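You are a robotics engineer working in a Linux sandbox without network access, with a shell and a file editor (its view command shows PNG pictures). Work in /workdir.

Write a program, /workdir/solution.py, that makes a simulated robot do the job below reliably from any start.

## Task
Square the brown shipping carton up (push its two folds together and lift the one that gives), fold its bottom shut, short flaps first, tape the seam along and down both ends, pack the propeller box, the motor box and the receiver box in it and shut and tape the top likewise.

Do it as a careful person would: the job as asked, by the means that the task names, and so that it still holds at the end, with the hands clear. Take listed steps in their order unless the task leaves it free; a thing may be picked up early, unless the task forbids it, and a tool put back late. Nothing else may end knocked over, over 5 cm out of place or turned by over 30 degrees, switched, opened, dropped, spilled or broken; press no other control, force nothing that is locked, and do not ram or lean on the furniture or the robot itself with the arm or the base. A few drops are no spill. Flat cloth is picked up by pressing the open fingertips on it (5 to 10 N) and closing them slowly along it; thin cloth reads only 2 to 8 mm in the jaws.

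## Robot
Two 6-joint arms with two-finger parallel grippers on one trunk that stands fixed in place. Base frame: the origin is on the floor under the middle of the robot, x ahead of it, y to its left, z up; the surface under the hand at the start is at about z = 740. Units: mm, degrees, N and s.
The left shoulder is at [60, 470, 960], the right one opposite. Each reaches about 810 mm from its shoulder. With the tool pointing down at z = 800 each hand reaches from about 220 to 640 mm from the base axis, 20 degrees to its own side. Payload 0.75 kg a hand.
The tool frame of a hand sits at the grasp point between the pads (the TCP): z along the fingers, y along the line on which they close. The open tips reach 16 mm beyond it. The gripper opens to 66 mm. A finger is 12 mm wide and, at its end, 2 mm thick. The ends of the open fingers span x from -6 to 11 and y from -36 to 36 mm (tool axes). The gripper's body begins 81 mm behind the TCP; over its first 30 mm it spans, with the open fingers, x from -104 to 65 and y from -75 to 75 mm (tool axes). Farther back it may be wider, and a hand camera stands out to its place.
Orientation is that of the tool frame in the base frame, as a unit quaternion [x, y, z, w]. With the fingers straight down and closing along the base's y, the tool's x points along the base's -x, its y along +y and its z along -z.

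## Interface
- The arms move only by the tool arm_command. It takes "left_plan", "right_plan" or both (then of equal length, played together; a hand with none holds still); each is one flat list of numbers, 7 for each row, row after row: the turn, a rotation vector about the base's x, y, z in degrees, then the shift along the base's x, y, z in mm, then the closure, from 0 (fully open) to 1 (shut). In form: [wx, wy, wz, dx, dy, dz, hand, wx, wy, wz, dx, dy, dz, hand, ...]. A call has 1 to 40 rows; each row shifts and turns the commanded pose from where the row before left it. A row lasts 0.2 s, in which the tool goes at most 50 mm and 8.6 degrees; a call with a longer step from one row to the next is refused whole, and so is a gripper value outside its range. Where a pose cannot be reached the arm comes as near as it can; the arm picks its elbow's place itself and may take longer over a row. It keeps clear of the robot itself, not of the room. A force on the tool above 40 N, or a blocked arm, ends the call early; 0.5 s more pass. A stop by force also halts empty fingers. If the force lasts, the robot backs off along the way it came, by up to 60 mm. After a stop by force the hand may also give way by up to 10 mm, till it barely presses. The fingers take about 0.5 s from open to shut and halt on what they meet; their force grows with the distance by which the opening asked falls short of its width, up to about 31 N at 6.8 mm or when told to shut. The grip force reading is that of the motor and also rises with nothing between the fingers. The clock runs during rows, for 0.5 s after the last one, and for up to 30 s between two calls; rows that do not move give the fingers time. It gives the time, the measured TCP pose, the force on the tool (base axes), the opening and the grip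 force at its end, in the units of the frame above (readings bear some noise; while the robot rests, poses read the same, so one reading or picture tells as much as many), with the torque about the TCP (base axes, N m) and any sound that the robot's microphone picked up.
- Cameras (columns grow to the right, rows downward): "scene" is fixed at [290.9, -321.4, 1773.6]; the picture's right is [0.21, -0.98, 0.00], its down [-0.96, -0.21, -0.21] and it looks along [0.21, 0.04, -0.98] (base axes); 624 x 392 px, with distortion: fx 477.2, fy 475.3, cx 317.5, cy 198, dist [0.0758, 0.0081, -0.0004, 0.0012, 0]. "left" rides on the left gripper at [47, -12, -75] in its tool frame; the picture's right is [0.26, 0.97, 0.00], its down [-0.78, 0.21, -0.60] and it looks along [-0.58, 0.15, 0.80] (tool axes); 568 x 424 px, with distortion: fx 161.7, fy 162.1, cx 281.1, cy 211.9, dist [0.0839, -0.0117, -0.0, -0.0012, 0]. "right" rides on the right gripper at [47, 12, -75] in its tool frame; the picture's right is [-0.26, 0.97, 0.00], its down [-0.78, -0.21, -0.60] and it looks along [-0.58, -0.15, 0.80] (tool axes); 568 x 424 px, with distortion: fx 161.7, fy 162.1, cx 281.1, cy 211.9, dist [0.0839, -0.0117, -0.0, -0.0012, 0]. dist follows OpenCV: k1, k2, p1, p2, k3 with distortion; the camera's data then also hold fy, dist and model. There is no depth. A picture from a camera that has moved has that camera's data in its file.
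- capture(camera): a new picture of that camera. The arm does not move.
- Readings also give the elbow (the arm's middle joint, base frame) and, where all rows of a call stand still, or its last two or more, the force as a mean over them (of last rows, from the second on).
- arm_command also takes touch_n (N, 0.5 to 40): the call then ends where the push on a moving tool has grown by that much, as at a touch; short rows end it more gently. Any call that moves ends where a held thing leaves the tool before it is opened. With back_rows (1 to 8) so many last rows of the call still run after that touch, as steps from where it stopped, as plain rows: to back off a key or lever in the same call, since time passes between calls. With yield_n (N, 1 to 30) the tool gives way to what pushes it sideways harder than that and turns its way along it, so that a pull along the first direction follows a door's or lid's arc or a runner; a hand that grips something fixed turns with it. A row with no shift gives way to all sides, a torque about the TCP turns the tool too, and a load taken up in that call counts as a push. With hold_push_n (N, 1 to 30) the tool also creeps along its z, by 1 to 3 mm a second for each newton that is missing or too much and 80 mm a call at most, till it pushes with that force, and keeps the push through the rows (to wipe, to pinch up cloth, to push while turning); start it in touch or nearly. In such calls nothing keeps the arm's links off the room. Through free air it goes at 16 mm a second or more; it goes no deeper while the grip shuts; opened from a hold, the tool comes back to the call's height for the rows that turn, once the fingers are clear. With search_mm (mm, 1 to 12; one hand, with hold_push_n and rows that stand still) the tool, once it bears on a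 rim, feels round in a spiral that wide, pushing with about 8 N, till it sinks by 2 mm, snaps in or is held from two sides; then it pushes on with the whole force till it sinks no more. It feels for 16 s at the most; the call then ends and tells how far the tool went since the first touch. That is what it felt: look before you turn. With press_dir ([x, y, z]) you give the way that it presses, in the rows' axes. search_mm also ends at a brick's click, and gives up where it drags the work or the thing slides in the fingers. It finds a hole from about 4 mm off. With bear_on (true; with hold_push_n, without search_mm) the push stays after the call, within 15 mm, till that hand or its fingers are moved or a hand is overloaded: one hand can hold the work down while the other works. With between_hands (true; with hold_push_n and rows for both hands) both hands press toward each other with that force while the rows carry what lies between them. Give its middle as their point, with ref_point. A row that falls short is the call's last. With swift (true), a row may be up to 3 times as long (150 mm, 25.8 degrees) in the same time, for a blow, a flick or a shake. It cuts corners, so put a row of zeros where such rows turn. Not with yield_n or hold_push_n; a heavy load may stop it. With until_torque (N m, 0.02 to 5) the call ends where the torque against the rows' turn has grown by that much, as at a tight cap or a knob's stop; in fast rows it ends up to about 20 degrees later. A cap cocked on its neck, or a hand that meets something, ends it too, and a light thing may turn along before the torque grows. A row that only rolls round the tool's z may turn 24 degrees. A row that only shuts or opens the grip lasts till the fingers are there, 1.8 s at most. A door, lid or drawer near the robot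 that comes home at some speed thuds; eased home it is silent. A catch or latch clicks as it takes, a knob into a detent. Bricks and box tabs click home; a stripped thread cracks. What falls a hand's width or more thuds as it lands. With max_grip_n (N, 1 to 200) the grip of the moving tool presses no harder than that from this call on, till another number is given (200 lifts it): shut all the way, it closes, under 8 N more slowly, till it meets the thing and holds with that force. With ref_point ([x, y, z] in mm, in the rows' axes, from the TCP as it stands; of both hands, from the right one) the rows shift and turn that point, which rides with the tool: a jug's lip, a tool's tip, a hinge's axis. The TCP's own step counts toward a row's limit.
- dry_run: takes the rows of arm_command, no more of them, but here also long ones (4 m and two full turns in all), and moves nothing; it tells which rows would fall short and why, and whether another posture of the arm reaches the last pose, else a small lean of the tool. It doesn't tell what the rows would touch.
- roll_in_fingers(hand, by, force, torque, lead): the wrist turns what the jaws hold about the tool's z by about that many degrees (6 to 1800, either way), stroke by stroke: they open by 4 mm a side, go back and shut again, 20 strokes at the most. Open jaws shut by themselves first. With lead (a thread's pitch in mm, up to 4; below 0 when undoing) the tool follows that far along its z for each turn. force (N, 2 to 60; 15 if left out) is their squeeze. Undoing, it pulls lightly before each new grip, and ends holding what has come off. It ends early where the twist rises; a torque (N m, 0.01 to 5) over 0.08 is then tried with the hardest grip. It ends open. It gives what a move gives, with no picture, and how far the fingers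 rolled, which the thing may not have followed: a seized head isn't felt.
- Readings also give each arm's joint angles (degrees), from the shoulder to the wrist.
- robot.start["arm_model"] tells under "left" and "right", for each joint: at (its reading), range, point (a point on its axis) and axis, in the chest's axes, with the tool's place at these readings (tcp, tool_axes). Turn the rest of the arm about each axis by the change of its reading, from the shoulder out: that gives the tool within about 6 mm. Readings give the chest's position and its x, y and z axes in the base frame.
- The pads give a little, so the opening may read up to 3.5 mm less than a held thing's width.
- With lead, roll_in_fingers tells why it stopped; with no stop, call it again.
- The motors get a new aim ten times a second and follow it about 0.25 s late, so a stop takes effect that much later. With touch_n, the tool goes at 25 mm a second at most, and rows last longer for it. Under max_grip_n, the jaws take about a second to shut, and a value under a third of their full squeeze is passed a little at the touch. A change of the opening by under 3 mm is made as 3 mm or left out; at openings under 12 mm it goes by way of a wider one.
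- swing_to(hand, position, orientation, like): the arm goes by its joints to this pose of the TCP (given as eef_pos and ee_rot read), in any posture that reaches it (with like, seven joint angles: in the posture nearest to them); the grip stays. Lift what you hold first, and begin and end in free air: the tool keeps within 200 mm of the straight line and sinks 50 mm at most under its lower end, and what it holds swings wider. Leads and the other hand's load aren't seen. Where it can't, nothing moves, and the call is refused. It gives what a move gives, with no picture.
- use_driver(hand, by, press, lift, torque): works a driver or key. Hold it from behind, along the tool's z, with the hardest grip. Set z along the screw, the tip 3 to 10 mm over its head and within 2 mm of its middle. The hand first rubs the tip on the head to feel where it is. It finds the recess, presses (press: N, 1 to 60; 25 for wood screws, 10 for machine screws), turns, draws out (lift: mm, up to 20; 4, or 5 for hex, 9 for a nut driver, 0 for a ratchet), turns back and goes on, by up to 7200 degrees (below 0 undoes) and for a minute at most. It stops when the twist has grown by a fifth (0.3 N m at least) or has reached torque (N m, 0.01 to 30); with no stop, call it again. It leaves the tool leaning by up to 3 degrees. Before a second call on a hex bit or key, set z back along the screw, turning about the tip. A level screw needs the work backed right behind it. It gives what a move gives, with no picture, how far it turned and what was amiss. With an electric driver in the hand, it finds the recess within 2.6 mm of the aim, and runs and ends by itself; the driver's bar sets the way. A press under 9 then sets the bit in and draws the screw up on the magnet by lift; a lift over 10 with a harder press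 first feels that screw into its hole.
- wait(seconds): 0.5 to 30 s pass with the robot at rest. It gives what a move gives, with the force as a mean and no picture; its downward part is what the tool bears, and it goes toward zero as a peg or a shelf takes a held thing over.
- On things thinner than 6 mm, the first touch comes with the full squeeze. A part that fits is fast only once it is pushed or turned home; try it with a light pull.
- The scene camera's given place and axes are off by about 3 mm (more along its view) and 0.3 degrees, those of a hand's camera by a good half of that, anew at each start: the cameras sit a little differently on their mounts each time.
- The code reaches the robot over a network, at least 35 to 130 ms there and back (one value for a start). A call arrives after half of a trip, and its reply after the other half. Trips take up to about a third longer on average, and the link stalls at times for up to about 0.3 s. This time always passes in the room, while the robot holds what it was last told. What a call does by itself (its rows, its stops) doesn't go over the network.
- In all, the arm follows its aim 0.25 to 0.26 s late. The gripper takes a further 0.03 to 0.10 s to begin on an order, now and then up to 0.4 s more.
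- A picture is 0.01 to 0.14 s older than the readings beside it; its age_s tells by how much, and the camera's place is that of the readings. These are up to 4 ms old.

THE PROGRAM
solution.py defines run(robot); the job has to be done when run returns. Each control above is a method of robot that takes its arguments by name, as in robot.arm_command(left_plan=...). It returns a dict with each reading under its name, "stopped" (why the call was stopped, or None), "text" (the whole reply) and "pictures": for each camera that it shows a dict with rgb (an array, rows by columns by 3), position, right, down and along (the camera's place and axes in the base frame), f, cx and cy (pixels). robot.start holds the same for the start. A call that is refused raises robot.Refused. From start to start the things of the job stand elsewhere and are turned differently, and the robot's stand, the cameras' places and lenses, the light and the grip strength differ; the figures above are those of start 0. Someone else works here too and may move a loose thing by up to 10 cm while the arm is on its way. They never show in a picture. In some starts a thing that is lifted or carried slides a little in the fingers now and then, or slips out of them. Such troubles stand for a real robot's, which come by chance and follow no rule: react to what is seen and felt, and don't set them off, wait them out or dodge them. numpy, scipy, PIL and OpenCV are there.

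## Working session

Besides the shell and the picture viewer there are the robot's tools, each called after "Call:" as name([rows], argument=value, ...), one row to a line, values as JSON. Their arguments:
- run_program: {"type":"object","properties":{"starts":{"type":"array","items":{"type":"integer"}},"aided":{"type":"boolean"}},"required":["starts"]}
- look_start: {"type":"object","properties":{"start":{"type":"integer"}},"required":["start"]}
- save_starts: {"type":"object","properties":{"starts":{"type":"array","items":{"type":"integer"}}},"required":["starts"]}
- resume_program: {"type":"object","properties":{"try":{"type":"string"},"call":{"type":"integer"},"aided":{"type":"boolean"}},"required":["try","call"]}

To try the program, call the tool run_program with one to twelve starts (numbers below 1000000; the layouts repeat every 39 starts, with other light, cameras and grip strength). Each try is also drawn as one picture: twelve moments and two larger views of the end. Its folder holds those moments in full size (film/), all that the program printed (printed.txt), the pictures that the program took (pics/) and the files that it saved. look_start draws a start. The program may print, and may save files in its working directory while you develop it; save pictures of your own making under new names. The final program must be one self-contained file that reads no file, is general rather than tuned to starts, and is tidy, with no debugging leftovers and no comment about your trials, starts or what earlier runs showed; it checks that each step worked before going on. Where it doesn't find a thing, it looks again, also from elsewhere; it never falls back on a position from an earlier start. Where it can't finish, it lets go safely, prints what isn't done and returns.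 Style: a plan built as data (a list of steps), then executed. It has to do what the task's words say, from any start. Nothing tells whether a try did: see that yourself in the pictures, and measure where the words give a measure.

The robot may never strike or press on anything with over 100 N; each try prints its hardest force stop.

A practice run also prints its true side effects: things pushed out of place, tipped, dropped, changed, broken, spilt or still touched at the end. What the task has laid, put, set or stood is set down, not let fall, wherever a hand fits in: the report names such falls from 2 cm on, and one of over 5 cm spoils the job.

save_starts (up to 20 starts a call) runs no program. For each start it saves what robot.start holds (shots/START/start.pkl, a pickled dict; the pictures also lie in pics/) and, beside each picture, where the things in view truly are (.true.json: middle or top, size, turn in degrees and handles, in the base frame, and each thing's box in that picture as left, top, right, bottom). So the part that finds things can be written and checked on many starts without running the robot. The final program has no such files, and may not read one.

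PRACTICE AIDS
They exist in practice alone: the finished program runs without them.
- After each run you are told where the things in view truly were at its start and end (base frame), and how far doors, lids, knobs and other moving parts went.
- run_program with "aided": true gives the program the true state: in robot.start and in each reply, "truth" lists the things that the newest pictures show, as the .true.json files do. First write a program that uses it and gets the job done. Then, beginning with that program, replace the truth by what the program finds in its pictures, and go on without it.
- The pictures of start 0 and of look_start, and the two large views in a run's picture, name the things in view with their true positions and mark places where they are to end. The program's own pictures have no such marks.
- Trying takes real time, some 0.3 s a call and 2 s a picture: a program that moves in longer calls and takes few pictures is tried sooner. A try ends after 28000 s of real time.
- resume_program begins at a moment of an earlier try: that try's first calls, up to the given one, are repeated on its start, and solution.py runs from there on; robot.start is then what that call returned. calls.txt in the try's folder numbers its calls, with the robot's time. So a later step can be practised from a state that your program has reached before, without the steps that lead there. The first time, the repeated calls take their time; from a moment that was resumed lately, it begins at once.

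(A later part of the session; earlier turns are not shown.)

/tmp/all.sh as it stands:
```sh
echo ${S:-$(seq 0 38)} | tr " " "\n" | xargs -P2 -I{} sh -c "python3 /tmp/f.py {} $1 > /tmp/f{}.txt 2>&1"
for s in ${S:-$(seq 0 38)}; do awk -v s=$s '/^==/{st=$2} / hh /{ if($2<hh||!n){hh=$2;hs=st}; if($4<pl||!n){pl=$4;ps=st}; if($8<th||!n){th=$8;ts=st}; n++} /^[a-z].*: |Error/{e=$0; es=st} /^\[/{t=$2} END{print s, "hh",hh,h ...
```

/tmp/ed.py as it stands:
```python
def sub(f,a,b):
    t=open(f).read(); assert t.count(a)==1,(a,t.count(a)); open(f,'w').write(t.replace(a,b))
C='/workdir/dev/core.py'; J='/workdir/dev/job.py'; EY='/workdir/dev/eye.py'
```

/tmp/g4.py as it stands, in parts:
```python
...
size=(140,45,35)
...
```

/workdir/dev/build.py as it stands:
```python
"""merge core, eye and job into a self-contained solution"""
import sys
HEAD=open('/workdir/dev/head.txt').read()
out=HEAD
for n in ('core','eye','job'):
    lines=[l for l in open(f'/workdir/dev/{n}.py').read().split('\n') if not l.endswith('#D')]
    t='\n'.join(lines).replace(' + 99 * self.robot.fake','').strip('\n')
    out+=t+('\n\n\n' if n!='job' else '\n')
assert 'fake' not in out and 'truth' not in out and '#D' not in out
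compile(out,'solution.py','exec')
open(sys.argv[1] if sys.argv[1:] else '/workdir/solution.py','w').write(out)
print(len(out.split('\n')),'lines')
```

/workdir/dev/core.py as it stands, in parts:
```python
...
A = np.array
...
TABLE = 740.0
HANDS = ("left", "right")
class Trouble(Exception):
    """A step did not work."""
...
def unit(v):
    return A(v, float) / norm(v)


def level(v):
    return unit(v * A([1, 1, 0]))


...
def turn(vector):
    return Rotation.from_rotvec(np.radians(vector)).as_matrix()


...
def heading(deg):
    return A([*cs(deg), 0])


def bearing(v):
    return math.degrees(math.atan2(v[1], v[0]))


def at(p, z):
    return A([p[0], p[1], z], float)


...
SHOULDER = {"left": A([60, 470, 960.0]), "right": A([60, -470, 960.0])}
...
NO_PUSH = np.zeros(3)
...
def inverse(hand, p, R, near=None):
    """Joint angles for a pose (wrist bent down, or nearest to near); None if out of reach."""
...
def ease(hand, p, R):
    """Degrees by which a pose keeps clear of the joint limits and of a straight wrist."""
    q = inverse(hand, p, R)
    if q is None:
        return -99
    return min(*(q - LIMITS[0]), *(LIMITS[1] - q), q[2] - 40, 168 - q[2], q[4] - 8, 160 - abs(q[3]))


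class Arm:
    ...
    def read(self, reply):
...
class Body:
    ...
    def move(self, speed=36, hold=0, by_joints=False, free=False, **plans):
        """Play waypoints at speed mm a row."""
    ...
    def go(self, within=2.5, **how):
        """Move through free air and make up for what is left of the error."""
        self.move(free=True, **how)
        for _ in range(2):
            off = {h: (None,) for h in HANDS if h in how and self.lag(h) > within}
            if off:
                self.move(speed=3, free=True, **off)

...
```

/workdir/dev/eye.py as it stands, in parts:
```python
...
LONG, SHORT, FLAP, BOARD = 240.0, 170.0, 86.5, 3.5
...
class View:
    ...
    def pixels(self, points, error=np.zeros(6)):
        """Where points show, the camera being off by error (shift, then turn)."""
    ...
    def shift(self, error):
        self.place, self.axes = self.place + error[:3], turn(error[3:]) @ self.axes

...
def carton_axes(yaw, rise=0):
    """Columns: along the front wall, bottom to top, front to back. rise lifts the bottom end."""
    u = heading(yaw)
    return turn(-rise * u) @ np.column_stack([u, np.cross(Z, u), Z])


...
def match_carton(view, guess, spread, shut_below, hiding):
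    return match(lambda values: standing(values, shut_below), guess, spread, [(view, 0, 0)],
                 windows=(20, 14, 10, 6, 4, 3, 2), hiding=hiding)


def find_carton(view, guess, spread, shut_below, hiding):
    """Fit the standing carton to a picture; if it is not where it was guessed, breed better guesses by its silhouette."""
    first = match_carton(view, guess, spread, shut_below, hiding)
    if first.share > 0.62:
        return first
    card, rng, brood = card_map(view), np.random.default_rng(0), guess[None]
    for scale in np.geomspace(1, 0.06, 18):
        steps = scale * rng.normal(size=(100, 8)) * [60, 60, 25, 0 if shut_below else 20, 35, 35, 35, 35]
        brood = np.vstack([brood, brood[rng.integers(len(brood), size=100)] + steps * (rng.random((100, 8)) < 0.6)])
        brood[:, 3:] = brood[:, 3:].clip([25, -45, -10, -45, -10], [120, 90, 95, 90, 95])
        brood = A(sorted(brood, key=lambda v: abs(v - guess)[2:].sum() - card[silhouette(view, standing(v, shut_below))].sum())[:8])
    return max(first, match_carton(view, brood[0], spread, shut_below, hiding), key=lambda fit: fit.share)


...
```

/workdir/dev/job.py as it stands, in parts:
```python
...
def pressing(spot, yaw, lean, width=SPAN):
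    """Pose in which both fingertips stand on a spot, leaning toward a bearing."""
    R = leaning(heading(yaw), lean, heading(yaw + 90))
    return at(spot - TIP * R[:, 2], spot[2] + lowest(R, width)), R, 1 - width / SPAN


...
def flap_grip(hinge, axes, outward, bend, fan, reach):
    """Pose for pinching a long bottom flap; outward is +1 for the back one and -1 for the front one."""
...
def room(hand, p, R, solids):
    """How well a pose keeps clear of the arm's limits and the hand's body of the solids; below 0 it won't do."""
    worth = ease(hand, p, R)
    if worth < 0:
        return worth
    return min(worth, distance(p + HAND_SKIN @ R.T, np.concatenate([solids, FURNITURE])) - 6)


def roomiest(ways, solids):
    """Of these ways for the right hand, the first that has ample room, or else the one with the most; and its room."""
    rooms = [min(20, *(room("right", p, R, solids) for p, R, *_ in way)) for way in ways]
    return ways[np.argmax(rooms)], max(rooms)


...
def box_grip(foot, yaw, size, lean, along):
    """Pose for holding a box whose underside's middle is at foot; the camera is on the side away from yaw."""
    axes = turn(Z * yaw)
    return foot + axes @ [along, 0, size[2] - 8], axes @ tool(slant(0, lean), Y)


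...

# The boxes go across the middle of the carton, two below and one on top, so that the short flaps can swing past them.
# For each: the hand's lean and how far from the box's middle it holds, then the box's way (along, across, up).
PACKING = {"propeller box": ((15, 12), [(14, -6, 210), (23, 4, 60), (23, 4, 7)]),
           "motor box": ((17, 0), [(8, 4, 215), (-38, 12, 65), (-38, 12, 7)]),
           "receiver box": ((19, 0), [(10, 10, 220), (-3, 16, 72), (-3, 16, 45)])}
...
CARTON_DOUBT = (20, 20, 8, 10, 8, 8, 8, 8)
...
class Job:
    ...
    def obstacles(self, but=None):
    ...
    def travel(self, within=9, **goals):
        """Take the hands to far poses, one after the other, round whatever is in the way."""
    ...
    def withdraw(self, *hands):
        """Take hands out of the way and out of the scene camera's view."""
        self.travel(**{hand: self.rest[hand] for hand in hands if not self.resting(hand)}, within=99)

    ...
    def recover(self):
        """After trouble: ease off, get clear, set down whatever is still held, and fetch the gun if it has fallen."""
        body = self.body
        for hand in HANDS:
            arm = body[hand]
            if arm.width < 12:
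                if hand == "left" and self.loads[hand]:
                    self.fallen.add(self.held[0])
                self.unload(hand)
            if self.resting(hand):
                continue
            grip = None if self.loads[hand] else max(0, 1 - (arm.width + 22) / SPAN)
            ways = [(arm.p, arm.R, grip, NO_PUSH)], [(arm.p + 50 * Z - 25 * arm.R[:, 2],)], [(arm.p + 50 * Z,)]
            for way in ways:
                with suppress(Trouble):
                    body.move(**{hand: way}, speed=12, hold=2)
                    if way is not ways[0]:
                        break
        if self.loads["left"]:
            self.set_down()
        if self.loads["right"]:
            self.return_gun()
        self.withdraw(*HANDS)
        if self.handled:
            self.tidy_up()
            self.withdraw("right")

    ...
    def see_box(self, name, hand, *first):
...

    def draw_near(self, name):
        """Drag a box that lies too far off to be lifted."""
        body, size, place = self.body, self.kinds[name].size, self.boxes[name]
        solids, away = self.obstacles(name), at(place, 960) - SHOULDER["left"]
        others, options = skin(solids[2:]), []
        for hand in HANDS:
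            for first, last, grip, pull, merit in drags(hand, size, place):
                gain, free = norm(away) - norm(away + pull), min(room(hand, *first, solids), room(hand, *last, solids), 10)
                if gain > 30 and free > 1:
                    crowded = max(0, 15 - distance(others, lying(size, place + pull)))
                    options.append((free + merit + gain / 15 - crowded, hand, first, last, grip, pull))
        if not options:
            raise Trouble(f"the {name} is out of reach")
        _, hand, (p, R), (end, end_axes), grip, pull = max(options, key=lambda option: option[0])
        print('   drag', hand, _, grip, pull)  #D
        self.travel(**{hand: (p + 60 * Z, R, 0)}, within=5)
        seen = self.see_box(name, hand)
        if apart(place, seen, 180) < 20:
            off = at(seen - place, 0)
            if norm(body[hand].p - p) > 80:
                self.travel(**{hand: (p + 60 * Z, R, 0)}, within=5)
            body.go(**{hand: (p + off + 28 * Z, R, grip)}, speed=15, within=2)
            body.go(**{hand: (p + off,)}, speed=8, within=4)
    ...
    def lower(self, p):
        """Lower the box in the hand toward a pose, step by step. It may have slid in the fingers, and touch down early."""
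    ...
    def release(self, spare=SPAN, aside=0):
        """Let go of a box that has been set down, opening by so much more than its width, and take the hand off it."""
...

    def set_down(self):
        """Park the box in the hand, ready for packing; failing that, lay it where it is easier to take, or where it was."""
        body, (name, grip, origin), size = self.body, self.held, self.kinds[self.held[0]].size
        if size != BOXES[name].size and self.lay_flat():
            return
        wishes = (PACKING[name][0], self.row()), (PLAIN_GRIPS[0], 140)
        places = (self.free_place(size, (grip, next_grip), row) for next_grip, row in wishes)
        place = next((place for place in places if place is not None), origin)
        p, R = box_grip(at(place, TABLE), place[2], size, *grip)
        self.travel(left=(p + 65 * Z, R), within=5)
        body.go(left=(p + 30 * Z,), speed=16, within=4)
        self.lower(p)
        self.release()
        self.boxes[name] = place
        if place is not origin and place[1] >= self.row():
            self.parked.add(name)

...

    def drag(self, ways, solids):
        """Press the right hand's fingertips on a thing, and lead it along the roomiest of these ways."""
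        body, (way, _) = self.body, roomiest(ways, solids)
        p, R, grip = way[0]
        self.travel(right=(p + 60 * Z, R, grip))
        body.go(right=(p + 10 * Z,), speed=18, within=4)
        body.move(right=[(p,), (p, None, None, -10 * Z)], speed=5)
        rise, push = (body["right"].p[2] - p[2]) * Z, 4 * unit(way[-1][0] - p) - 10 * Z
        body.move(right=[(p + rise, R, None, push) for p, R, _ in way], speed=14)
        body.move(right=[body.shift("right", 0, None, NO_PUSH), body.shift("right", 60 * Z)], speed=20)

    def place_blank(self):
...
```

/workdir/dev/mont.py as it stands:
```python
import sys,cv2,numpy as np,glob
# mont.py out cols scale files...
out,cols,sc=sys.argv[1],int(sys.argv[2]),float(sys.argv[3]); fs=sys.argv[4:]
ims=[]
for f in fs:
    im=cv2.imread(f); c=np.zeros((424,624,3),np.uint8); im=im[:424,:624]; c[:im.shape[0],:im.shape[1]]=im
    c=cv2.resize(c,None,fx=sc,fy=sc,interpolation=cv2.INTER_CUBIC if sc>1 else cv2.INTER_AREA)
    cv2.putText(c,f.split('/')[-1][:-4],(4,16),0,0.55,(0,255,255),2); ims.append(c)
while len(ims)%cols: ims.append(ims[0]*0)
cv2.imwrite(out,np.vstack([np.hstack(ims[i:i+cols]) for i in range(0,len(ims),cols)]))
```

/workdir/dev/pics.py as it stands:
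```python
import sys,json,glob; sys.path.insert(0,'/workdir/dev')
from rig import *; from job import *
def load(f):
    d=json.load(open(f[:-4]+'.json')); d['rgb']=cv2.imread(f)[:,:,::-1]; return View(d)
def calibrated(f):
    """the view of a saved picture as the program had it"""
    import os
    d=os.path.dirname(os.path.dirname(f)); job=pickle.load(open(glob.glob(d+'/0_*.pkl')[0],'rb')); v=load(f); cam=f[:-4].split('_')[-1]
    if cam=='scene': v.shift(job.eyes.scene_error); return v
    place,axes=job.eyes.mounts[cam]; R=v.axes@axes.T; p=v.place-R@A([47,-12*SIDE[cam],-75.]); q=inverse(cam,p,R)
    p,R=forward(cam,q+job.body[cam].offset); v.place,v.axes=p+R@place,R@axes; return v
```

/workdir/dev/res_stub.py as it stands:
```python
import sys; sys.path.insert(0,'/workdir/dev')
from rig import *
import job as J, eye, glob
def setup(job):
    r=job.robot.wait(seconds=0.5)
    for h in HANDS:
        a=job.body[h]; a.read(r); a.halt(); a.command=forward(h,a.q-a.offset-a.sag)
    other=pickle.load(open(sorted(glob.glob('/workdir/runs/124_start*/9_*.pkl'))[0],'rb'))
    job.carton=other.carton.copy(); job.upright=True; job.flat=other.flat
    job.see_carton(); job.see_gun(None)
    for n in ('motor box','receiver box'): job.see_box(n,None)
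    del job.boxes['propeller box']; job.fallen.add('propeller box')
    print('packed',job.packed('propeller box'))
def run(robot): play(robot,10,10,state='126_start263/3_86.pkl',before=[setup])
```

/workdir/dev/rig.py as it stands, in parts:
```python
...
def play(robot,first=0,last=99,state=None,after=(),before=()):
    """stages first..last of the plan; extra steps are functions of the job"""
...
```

```bash
cd /workdir; cat > /tmp/e11.py <<'EOF'
exec(open('/tmp/ed.py').read())
sub(J,'''"motor box": ((17, 0), [(8, 4, 215), (-38, 12, 65), (-38, 12, 7)]),''','''"motor box": ((16, 0), [(8, 2, 212), (-38, 13, 65), (-38, 13, 7)]),''')
sub(J,'''def roomiest(ways, solids):
    """Of these ways for the right hand, the first that has ample room, or else the one with the most; and its room."""
    rooms = [min(20, *(room("right", p, R, solids) for p, R, *_ in way)) for way in ways]''','''def roomiest(ways, solids, hand="right"):
    """Of these ways for a hand, the first that has ample room, or else the one with the most; and its room."""
    rooms = [min(20, *(room(hand, p, R, solids) for p, R, *_ in way)) for way in ways]''')
sub(J,'''    def drag(self, ways, solids):
        """Press the right hand's fingertips on a thing, and lead it along the roomiest of these ways."""
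        body, (way, _) = self.body, roomiest(ways, solids)
        p, R, grip = way[0]
        self.travel(right=(p + 60 * Z, R, grip))
        body.go(right=(p + 10 * Z,), speed=18, within=4)
        body.move(right=[(p,), (p, None, None, -10 * Z)], speed=5)
        rise, push = (body["right"].p[2] - p[2]) * Z, 4 * unit(way[-1][0] - p) - 10 * Z
        body.move(right=[(p + rise, R, None, push) for p, R, _ in way], speed=14)
        body.move(right=[body.shift("right", 0, None, NO_PUSH), body.shift("right", 60 * Z)], speed=20)
''','''    def drag(self, ways, solids, hand="right"):
        """Press a hand's fingertips on a thing, and lead it along the roomiest of these ways."""
        body, (way, _) = self.body, roomiest(ways, solids, hand)
        p, R, grip = way[0]
        self.travel(**{hand: (p + 60 * Z, R, grip)})
        body.go(**{hand: (p + 10 * Z,)}, speed=18, within=4)
        body.move(**{hand: [(p,), (p, None, None, -10 * Z)]}, speed=5)
        rise, push = (body[hand].p[2] - p[2]) * Z, 4 * unit(way[-1][0] - p) - 10 * Z
        body.move(**{hand: [(p + rise, R, None, push) for p, R, _ in way]}, speed=14)
        body.move(**{hand: [body.shift(hand, 0, None, NO_PUSH), body.shift(hand, 60 * Z)]}, speed=20)
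''')
sub(J,'''

# The boxes go across the middle''','''

def top_drags(hand, size, place):
    """Ways to draw a box toward the left shoulder with the fingertips pressed on its top."""
    top, ways = at(place, TABLE + size[2]), []
    for lean, end in product(range(30, 60, 4), (0, -1, 1)):
        p, R, grip = pressing(top + end * (size[0] / 2 - 20) * heading(place[2]), bearing(top - SHOULDER[hand]), lean, 18)
        ways.append([(p + step * level(SHOULDER["left"] - top), R, grip) for step in (0, 30, 60)])
    return ways


# The boxes go across the middle''')
sub(J,'''        if not options:
            raise Trouble(f"the {name} is out of reach")
        _, hand, (p, R), (end, end_axes), grip, pull''','''        if not options:
            self.draw_by_top(name)
            return
        _, hand, (p, R), (end, end_axes), grip, pull''')
sub(J,'''    def draw_near(self, name):''','''    def draw_by_top(self, name):
        """Drag a box that lies too far off for the fingers to get round it."""
        solids, ways = self.obstacles(name), {hand: top_drags(hand, self.kinds[name].size, self.boxes[name]) for hand in HANDS}
        free, hand = max((roomiest(ways[hand], solids, hand)[1], hand) for hand in HANDS)
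        print('   top drag', hand, free)  #D
        if free < 0:
            raise Trouble(f"the {name} is out of reach")
        self.drag(ways[hand], solids, hand)
        self.withdraw(hand)
        self.see_box(name, None)

    def draw_near(self, name):''')
sub(J,'''    def set_down(self):
        """Park the box in the hand, ready for packing; failing that, lay it where it is easier to take, or where it was."""''',
'''    def set_down(self, leeway=30):
        """Park the box in the hand, ready for packing; failing that, lay it where it is easier to take, or where it was.

        It may hang lower than it should by the leeway."""''')
sub(J,'''        p, R = box_grip(at(place, TABLE), place[2], size, *grip)
        self.travel(left=(p + 65 * Z, R), within=5)
        body.go(left=(p + 30 * Z,), speed=16, within=4)
        self.lower(p)
        self.release()''','''        p, R = box_grip(at(place, TABLE), place[2], size, *grip)
        self.travel(left=(p + (leeway + 35) * Z, R), within=5)
        body.go(left=(p + leeway * Z,), speed=16, within=4)
        self.lower(p)
        self.release()''')
sub(J,'''        if self.loads["left"]:
            self.set_down()''','''        if self.loads["left"]:
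            self.set_down(64)''')
EOF
python3 /tmp/e11.py; Q=runs/129_start279/pics; python3 dev/mont.py /tmp/m.png 3 0.8 $Q/418_scene.png $Q/424_scene.png $Q/439_scene.png
cat > /tmp/g5.py <<'EOF'
import sys; sys.path.insert(0,'/workdir/dev')
from pics import *; from job import *
v=load('/workdir/runs/129_start279/pics/418_scene.png')
f=find_carton(v,A([340,-150,-182,92,-28,0,-30,0.]),CARTON_DOUBT,True,None); print(f.values,f.share)
EOF
python3 /tmp/g5.py; sed -n '/    def spread_flaps/,/^Stage/p' dev/job.py
```

```text
[ 332.5 -147.6 -181.7   92.5  -27.5   -1.5  -31.2    1. ] 0.8994708994708994
    def spread_flaps(self):
        """Bend the long top flaps outward, to make way for the hand."""
        body, yaw, stages = self.body, self.carton[2], []
        for bend, reach, lean in ((-20, 68, 28), (-4, 68, 26), (13, 68, 24), (30, 66, 20), (45, 64, 16), (62, 62, 14)):
            k, s = cs(bend)
            stages.append({})
            for hand, side in SIDE.items():
                outward = -side * heading(yaw + 90)
                normal, R = s * Z - k * outward, leaning(-outward, lean, np.cross(outward, Z))
                tip = self.rim_middle() + BOARD * Z + SHORT / 2 * outward + reach * (k * Z + s * outward)
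                push = -np.clip(bend / 30, 0, 1) * 330 / reach * normal
                stages[-1][hand] = tip + 6 * abs(R[:, 0] @ normal) * normal - R @ [3.5, 0, TIP], R, 0, push
        self.approach(**{hand: (p + 45 * Z, R, 0) for hand, (p, R, *_) in stages[0].items()})
        body.go(**stages[0], speed=15)
        body.move(**together(stages[1:]), speed=9, hold=3)
        body.move(**{hand: [(*stages[3][hand][:3], NO_PUSH), stages[1][hand], (stages[1][hand][0] + 45 * Z,)] for hand in HANDS}, speed=14)
        self.carton[[4, 6]] = -31

    def flaps_spread(self):
        return max(self.see_carton()[[4, 6]]) < -18


# ---------------------------------------------------------------- the plan

# A stage is a list of steps and a check, each given as a method of Job with its arguments.
# A stage without a check is made of steps that raise Trouble where they fail.
Stage = namedtuple("Stage", "title steps check")
```

View /tmp/m.png

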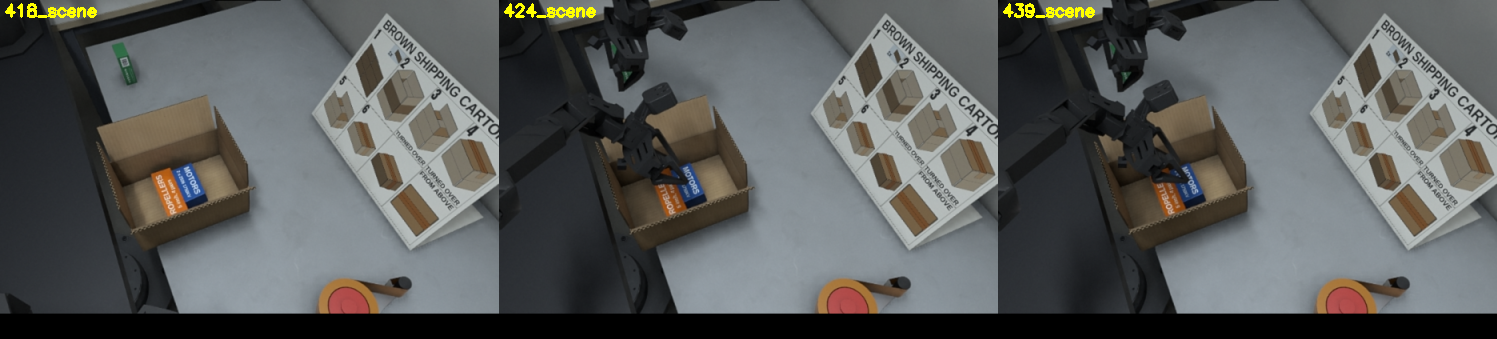

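```bash
cd /workdir; cat > /tmp/g6.py <<'EOF'
import sys; sys.path.insert(0,'/workdir/dev')
from pics import *; from job import *
v=load('/workdir/runs/129_start279/pics/424_scene.png')
c=A([332.5,-147.6,-181.7,92.5,-27.5,-1.5,-31.2,1.]); height=TABLE+101; places=np.linspace(c[:3],A([380,0,-180.]),5)
def grips(outward, along, fan, roll):
    for (x, y, yaw), reach in zip(places[[0, 0, 1, 2, 3, 4, 4]], (112, 72, 72, 72, 72, 72, 112)):
        hinge = A([x, y, height]) + outward * (SHORT + BOARD) / 2 * heading(yaw + c[3]) + along * heading(yaw)
        p, R = flap_grip(hinge, carton_axes(yaw, 90), outward, -c[5 + outward], fan, reach)
        yield p, R @ turn(roll * Z)
def worth(choice):
    return min(25, *(ease(choice[0], *pose) for pose in grips(*choice[1:]))) - abs(choice[3]) / 20 - abs(choice[2]) / 20
ch = max(product(["right"], [1], [0], range(0, 50, 5), [0]), key=worth); print(ch,worth(ch))
ch = max(product(HANDS, (1, -1), (0, -60, 60), range(-45, 46, 15), (0, 180)), key=worth); print(ch,worth(ch))
W=list(grips(1,0,0,0)); print([p.round() for p,R in W[:2]], W[0][1].round(2), v.pixels(A([W[0][0]])), v.place)
print([ (ease('right',*w), inverse('right',*w)) for w in W[:3]])
EOF
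python3 /tmp/g6.py; python3 -c "
import cv2
im=cv2.imread('/workdir/runs/129_start279/pics/424_scene.png'); cv2.imwrite('/tmp/m.png',cv2.resize(im[:, :400],None,fx=2,fy=2))"
```

```text
('right', 1, 0, 0, 0) 25.0
('left', -1, 0, 0, 180) 25.0
[array([ 332., -292.,  937.]), array([ 333., -272.,  903.])] [[-1.   0.   0. ]
 [ 0.   0.8  0.5]
 [-0.   0.5 -0.9]] [[245.  260.6]] [ 281.7 -645.7 1581.8]
[(np.float64(39.57513974528342), array([ 15.4,  -6.8, 128.4,  37.4,  54.7,  -4. ])), (np.float64(37.76886265462602), array([ 19.4,  -1.4, 130.2,  41.3,  47.1,  -6.6])), (np.float64(37.29058904917049), array([ 25. ,   2.9, 124.7,  40.8,  45.3,  -1.3]))]
```

View /tmp/m.png

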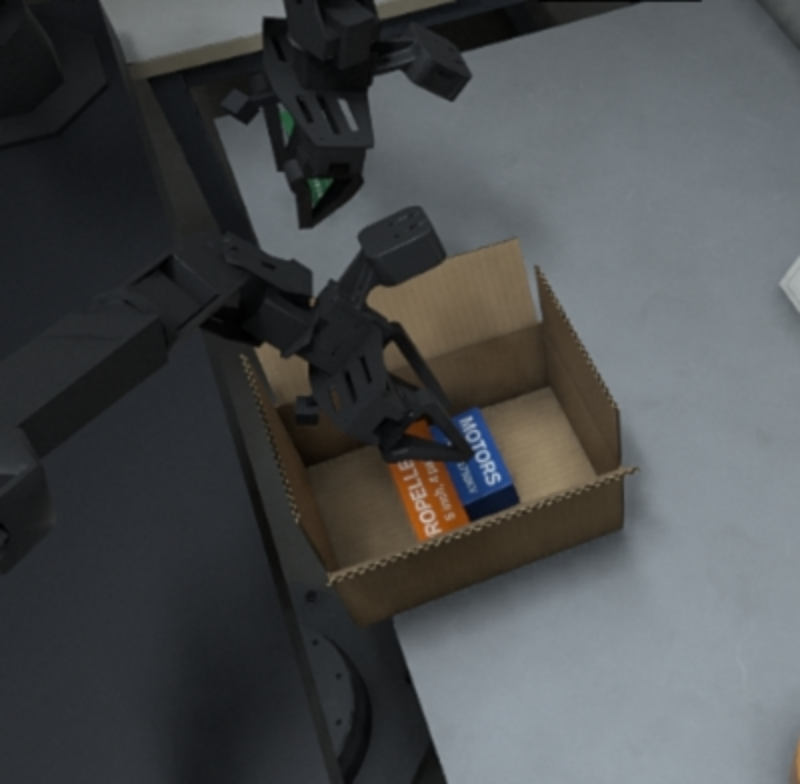

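```bash
cd /workdir; cat > /tmp/g7.py <<'EOF'
import sys; sys.path.insert(0,'/workdir/dev')
from pics import *; from job import *
for f in ('129_start279/pics/397_scene','129_start280/pics/371_scene'):
  v=load(f'/workdir/runs/{f}.png')
  for g in ([380,0,-180,92,-28,0,-30,0.],[377,-3,-180.5,92,-28,-1,-31,1.],[384,3,-179,91,-27,0,-30,1.]):
    r=find_carton(v,A(g),CARTON_DOUBT,True,None); print(f,r.values,round(r.share,2))
EOF
python3 /tmp/g7.py; cat > /tmp/e12.py <<'EOF'
exec(open('/tmp/ed.py').read())
sub(EY,'''    return max(first, match_carton(view, brood[0], spread, shut_below, hiding), key=lambda fit: fit.share)
''','''    merely_moved, bred = (match_carton(view, v, spread, shut_below, hiding) for v in (np.r_[brood[0, :3], guess[3:]], brood[0]))
    return max(first, merely_moved, bred, key=lambda fit: fit.share + 0.03 * (fit is merely_moved))
''')
EOF
python3 /tmp/e12.py; python3 /tmp/g7.py
```

```text
129_start279/pics/397_scene [ 332.2 -147.5 -181.7   92.5  -27.3   -1.3  -13.7    0.9] 0.9
129_start279/pics/397_scene [ 332.2 -147.5 -181.7   92.5  -27.1   -1.3  -15.2    0.8] 0.89
129_start279/pics/397_scene [ 332.3 -147.5 -181.7   92.6  -27.1   -1.3   -2.4    0.9] 0.91
129_start280/pics/371_scene [ 330.2 -149.6 -188.6   91.9  -22.6    0.6  -31.3    1.4] 0.96
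129_start280/pics/371_scene [ 330.2 -149.4 -188.6   91.9  -22.4   -7.1  -31.5    1.4] 0.96
129_start280/pics/371_scene [ 330.1 -149.6 -188.5   91.9  -22.6   27.5  -31.2    1.4] 0.96
129_start279/pics/397_scene [ 332.2 -147.5 -181.7   92.5  -27.3   -1.3  -13.7    0.9] 0.9
129_start279/pics/397_scene [ 332.6 -147.6 -181.7   92.4  -27.4   -1.6  -31.3    1.1] 0.87
129_start279/pics/397_scene [ 332.3 -147.5 -181.7   92.6  -27.1   -1.3   -2.4    0.9] 0.91
129_start280/pics/371_scene [ 330.1 -149.6 -188.5   91.9  -22.7    0.   -31.2    1.4] 0.96
129_start280/pics/371_scene [ 330.1 -149.6 -188.5   91.9  -22.7   -1.   -31.2    1.4] 0.96
129_start280/pics/371_scene [ 330.1 -149.6 -188.5   91.9  -22.7    0.   -31.2    1.4] 0.96
```

```bash
cd /workdir; sed -i 's/fit.share + 0.03 \* (fit is merely_moved)/fit.share + 0.1 * (fit is merely_moved)/' dev/eye.py; python3 /tmp/g7.py; (S="22 5 36 2 19 38" NOISE=1 NEAR=12 sh /tmp/all.sh) ; grep -h "Trouble\|FAILED\|CRASH" /tmp/f22.txt /tmp/f5.txt /tmp/f36.txt /tmp/f2.txt /tmp/f19.txt /tmp/f38.txt; cat > solution.py <<'EOF'
import sys; sys.path.insert(0,'/workdir/dev')
from rig import *
def run(robot): play(robot,0,3)
EOF
```

```text
129_start279/pics/397_scene [ 332.5 -147.6 -181.7   92.5  -27.4   -1.6  -31.2    1.1] 0.87
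129_start279/pics/397_scene [ 332.6 -147.6 -181.7   92.4  -27.4   -1.6  -31.3    1.1] 0.87
129_start279/pics/397_scene [ 332.6 -147.6 -181.7   92.4  -27.4   -1.6  -31.2    1.1] 0.87
129_start280/pics/371_scene [ 330.1 -149.6 -188.5   91.9  -22.7    0.   -31.2    1.4] 0.96
129_start280/pics/371_scene [ 330.1 -149.6 -188.5   91.9  -22.7   -1.   -31.2    1.4] 0.96
129_start280/pics/371_scene [ 330.1 -149.6 -188.5   91.9  -22.7    0.   -31.2    1.4] 0.96
22 hh 11 catch_flap plat 10 catch_flap leaf -32 make_room 822s]  
5 hh 12 catch_flap plat 14 tape leaf -18 make_room 815s]  
36 hh 7 pull_open plat 14 tape leaf 109 tape 901s]  
2 hh 11 pull_open plat 14 tape leaf 36 tape 801s]  
19 hh 11 pull_open plat 14 tape leaf 67 tape 840s]  
38 hh 11 pull_open plat 14 tape leaf 23 return_gun 838s]  
```

Call:
run_program(starts=[270], aided=true)

```text
start 270: the program ran to its end; ended at 169 s after 114 calls; force stops 0; side effects: none; picture: runs/130_start270/film.png
truly, at the start (base frame, mm): brown shipping carton middle [498.0, -176.0, 742.0], turned -95.0 degrees; propeller box middle [655.0, 156.0, 757.0], turned -73.0 degrees; brown shipping carton inside top [454.0, -172.0, 828.0], turned -95.0 degrees; motor box middle [520.0, 51.0, 760.0], turned 27.0 degrees; receiver box middle [526.0, 170.0, 755.0], turned 171.0 degrees; brown shipping carton left bottom flap middle [412.0, -133.0, 749.0], turned to 0.0 degrees (shut 90.0, open 0.0); brown shipping carton front bottom flap middle [405.0, -167.0, 742.0], turned to 0.0 degrees (shut 90.0, open 0.0); brown shipping carton back bottom flap middle [389.0, -337.0, 752.0], turned to 0.0 degrees (shut 90.0, open 0.0); brown shipping carton left wall middle [501.0, -141.0, 749.0], turned to 2.0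 degrees (shut 90.0, open 0.0); brown shipping carton back wall middle [482.0, -345.0, 752.0], turned to 178.0 degrees (shut 90.0, open 0.0); brown shipping carton left top flap middle [591.0, -150.0, 749.0], turned to 0.0 degrees (shut 90.0, open 0.0); brown shipping carton front top flap middle [592.0, -185.0, 742.0], turned to 0.0 degrees (shut 90.0, open 0.0)
truly, at the end (base frame, mm): brown shipping carton middle [498.0, -176.0, 742.0], turned -95.0 degrees; propeller box middle [580.0, 293.0, 757.0], turned 1.0 degrees; brown shipping carton inside top [454.0, -172.0, 828.0], turned -95.0 degrees; motor box middle [450.0, 295.0, 760.0], turned -180.0 degrees; receiver box middle [338.0, 293.0, 755.0], turned -180.0 degrees; brown shipping carton back bottom flap middle [389.0, -337.0, 752.0], turned to 0.0 degrees (shut 90.0, open 0.0); brown shipping carton back wall middle [482.0, -345.0, 752.0], turned to 178.0 degrees (shut 90.0, open 0.0); brown shipping carton front bottom flap middle [405.0, -167.0, 742.0], turned to 0.0 degrees (shut 90.0, open 0.0)
truly, parts that move: brown shipping carton left bottom flap turns from 90 (shut) to 0 (open) degrees: 0 at the start, 0 to 0 on the way, 0 at the end; brown shipping carton front bottom flap turns from 90 (shut) to 0 (open) degrees: 0 at the start, 0 to 0 on the way, 0 at the end; brown shipping carton back bottom flap turns from 90 (shut) to 0 (open) degrees: 0 at the start, 0 to 0 on the way, 0 at the end; brown shipping carton left wall turns from 90 (shut) to 0 (open) degrees: 2 at the start, 2 to 2 on the way, 2 at the end; brown shipping carton back wall turns from 90 (shut) to 0 (open) degrees: 178 at the start, 178 to 178 on the way, 178 at the end; brown shipping carton left top flap turns from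 90 (shut) to 0 (open) degrees: 0 at the start, 0 to 0 on the way, 0 at the end; brown shipping carton front top flap turns from 90 (shut) to 0 (open) degrees: 0 at the start, 0 to 0 on the way, 0 at the end; brown shipping carton back top flap turns from 90 (shut) to 0 (open) degrees: 0 at the start, 0 to 0 on the way, 0 at the end
```

```bash
cd /workdir; tail -62 runs/130_start270/log.txt | grep -v cand | cut -c1-150 | head -42; sed -i 's/play(robot,10,10/play(robot,10,13/' dev/res_stub.py; cp dev/res_stub.py solution.py
```

```text
[74 114s]  L p[461 290 792] e[2 0 1] r[0 0 0] F[-3 0 2] w47
[75 115s]  L p[461 291 789] e[2 1 2] r[0 0 0] F[0 0 4] w47
[76 116s]  L p[461 291 785] e[2 1 2] r[0 0 0] F[1 -1 2] w47
[77 116s]  L p[461 291 782] e[2 1 3] r[0 0 0] F[1 0 3] w47
[78 117s]  L p[460 292 778] e[1 2 2] r[0 0 0] F[2 -1 2] w47
[79 118s]  L p[460 292 775] e[1 2 3] r[0 0 0] F[1 0 3] w47
    lowered 3.2 3.2
[80 119s]  L p[460 291 775] e[1 1 3] r[0 0 0] F[1 -2 3] w66
[81 121s]  L p[461 289 844] e[2 -1 2] r[0 0 0] F[1 -1 -6] w66
   drag left 13.286701205132038 0 [-101.9  -41.4    0. ]
[82 124s]  L p[651 198 828] e[0 3 1] r[0 0 0] F[-14 4 2] w66
   box propeller box [667.5 148.4 106.8] [[655.0, 156.0, 757.0], -73.0] [(np.float64(0.72), (140, 45, 35))]
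[84 126s]  L p[655 193 796] e[2 -1 1] r[0 0 0] F[-14 4 4] w66
[85 128s]  L p[655 192 770] e[2 -2 3] r[0 -1 0] F[-8 1 5] w66
[86 130s]  L p[654 192 769] e[1 -2 2] r[0 0 0] F[4 -2 2] w43
[87 132s]  L p[555 156 767] e[3 3 0] r[0 0 0] F[10 -3 -4] w43
[88 134s]  L p[550 153 766] e[-1 0 -1] r[0 0 0] F[6 -2 -5] w66
[89 135s]  L p[548 153 821] e[-3 0 -6] r[0 1 0] F[10 -5 -6] w66
[90 140s]  L p[237 438 1050] e[-3 -2 0] r[-1 0 0] F[4 -1 2] w66
   box propeller box [566.5 112.6 107.9] [[556.0, 119.0, 757.0], -72.0] [(np.float64(0.92), (140, 45, 35))]
[92 144s]  L p[566 112 833] e[0 -1 -4] r[0 0 0] F[-10 6 2] w66
   box propeller box [569.1 111.  106.7] [[556.0, 119.0, 757.0], -72.0] [(np.float64(1.0), (140, 45, 35))]
[94 145s]  L p[571 111 797] e[2 0 0] r[0 0 0] F[-6 3 3] w66
[95 147s]  L p[567 114 764] e[-2 3 -3] r[0 0 0] F[2 0 3] w66
[96 148s]  L p[568 112 764] e[-1 1 -3] r[0 0 0] F[-6 3 1] w43
[97 150s]  L p[568 111 829] e[-1 0 -8] r[1 1 0] F[1 -2 -6] w43
[98 153s]  L p[587 292 827] e[-1 2 -5] r[0 1 0] F[10 -5 -6] w43
[99 154s]  L p[587 290 829] e[-1 0 -3] r[0 0 0] F[11 -4 -6] w43
[100 155s]  L p[587 291 799] e[-1 1 2] r[0 0 0] F[1 0 3] w43
[101 156s]  L p[589 288 797] e[1 -2 4] r[-1 0 0] F[-7 3 3] w43
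[102 157s]  L p[590 289 791] e[2 -1 2] r[0 0 0] F[-7 3 3] w43
[103 158s]  L p[590 289 789] e[2 -1 3] r[0 0 0] F[-5 2 4] w43
[104 158s]  L p[590 289 785] e[2 -1 3] r[0 0 0] F[-7 2 3] w43
[105 159s]  L p[591 289 781] e[3 -1 3] r[0 0 0] F[-7 2 4] w43
[106 160s]  L p[591 289 777] e[3 -1 3] r[0 0 0] F[-8 3 3] w43
[107 161s]  L p[592 289 773] e[4 -1 3] r[0 0 0] F[-6 4 4] w43
[108 161s]  L p[593 289 770] e[5 -1 3] r[0 0 0] F[-6 1 4] w43
    lowered 3.6 2.6
[109 163s]  L p[593 289 770] e[5 -1 3] r[0 -1 0] F[-4 2 3] w66
[110 164s]  L p[590 288 836] e[2 -2 -1] r[0 0 0] F[1 0 -5] w66
== table_clear
[111 168s]  L p[238 438 1055] e[-2 -2 5] r[-1 -1 0] F[4 -2 3] w66
```

Call:
resume_program(try="125_start263", call=295, aided=true)

```text
start 263: the program ran to its end; ended at 832 s after 202 calls; force stops 0; side effects: none; picture: runs/131_start263/film.png
truly, at the start (base frame, mm): brown shipping carton middle [435.0, -155.0, 742.0], turned -90.0 degrees; propeller box middle [376.0, 180.0, 757.0], turned 4.0 degrees; brown shipping carton inside top [390.0, -155.0, 828.0], turned -90.0 degrees; motor box middle [456.0, 53.0, 760.0], turned 74.0 degrees; receiver box middle [642.0, 71.0, 755.0], turned -21.0 degrees; brown shipping carton back wall middle [435.0, -325.0, 752.0], turned to 178.0 degrees (shut 90.0, open 0.0); brown shipping carton back bottom flap middle [341.0, -325.0, 752.0], turned to 0.0 degrees (shut 90.0, open 0.0); brown shipping carton back top flap middle [529.0, -325.0, 752.0], turned to 0.0 degrees (shut 90.0, open 0.0); brown shipping carton left wall middle [435.0, -120.0, 749.0], turned to 2.0 degrees (shut 90.0, open 0.0); brown shipping carton front bottom flap middle [341.0, -155.0, 742.0], turned to 0.0 degrees (shut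 90.0, open 0.0); brown shipping carton front top flap middle [529.0, -155.0, 742.0], turned to 0.0 degrees (shut 90.0, open 0.0); brown shipping carton left bottom flap middle [345.0, -120.0, 749.0], turned to 0.0 degrees (shut 90.0, open 0.0); brown shipping carton left top flap middle [525.0, -120.0, 749.0], turned to 0.0 degrees (shut 90.0, open 0.0); red tape gun middle [454.0, -596.0, 769.0], turned 10.0 degrees; leaflet middle [814.0, -240.0, 873.0], turned -90.0 degrees
truly, at the end (base frame, mm): brown shipping carton middle [375.0, 84.0, 792.0], turned -1.0 degrees; propeller box middle [349.0, -3.0, 764.0], turned 91.0 degrees; motor box middle [399.0, -15.0, 766.0], turned 91.0 degrees; receiver box middle [376.0, -20.0, 799.0], turned -89.0 degrees; brown shipping carton back top flap middle [378.0, -112.0, 880.0], turned to -30.0 degrees (shut 90.0, open 0.0); brown shipping carton front top flap middle [376.0, 106.0, 880.0], turned to -30.7 degrees (shut 90.0, open 0.0); red tape gun middle [465.0, -588.0, 769.0], turned 11.0 degrees
truly, parts that move: brown shipping carton back wall turns from 90 (shut) to 0 (open) degrees: 178 at the start, 92.2 to 178 on the way, 92.2 at the end; brown shipping carton back bottom flap turns from 90 (shut) to 0 (open) degrees: 0 at the start, 0 to 90 on the way, 90 at the end; brown shipping carton back top flap turns from 90 (shut) to 0 (open) degrees: 0 at the start, -30.7 to 0 on the way, -30 at the end; brown shipping carton left wall turns from 90 (shut) to 0 (open) degrees: 2 at the start, 2 to 87.8 on the way, 87.8 at the end; brown shipping carton front bottom flap turns from 90 (shut) to 0 (open) degrees: 0 at the start, 0 to 90.3 on the way, 90.2 at the end; brown shipping carton front top flap turns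 from 90 (shut) to 0 (open) degrees: 0 at the start, -31 to 0 on the way, -30.7 at the end; brown shipping carton left bottom flap turns from 90 (shut) to 0 (open) degrees: 0 at the start, 0 to 90 on the way, 89.9 at the end; brown shipping carton left top flap turns from 90 (shut) to 0 (open) degrees: 0 at the start, -1.1 to 0 on the way, -1.1 at the end
```

```bash
cd /workdir && python3 dev/build.py && python3 dev/unused.py; wc solution.py; cp solution.py dev/solution_132.py; python3 -c "import ast;ast.parse(open('solution.py').read())"; head -40 solution.py
```

```text
2265 lines
once: ['run', '__getitem__']
attr unused set()
long []
['    """What counts as a box\'s surface: its hue, or print and glare that are brighter than the table\'s grey."""', '            print(f"{stage.title}: it did not work")', '            print(f"{stage.title}: {trouble}")', '            print("Not done:", "; ".join(left.title for left in PLAN[index:]))', '        print("Done:", stage.title)']
  2264  15167 113650 solution.py
"""Square a flat carton up, shut and tape its bottom, pack three boxes in it, and shut and tape its top.

The work is the list PLAN at the end of this file. Units are mm, degrees and N, in the robot's base frame.
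"""
import math
import re
from collections import namedtuple
from contextlib import suppress
from itertools import chain, product

import cv2
import numpy as np
from scipy.optimize import least_squares
from scipy.spatial.transform import Rotation

A = np.array
X, Y, Z = np.eye(3)
norm = np.linalg.norm
TABLE = 740.0
HANDS = ("left", "right")


class Trouble(Exception):
    """A step did not work."""


# ---------------------------------------------------------------- geometry

def unit(v):
    return A(v, float) / norm(v)


def level(v):
    return unit(v * A([1, 1, 0]))


def cs(deg):
    return math.cos(math.radians(deg)), math.sin(math.radians(deg))
```

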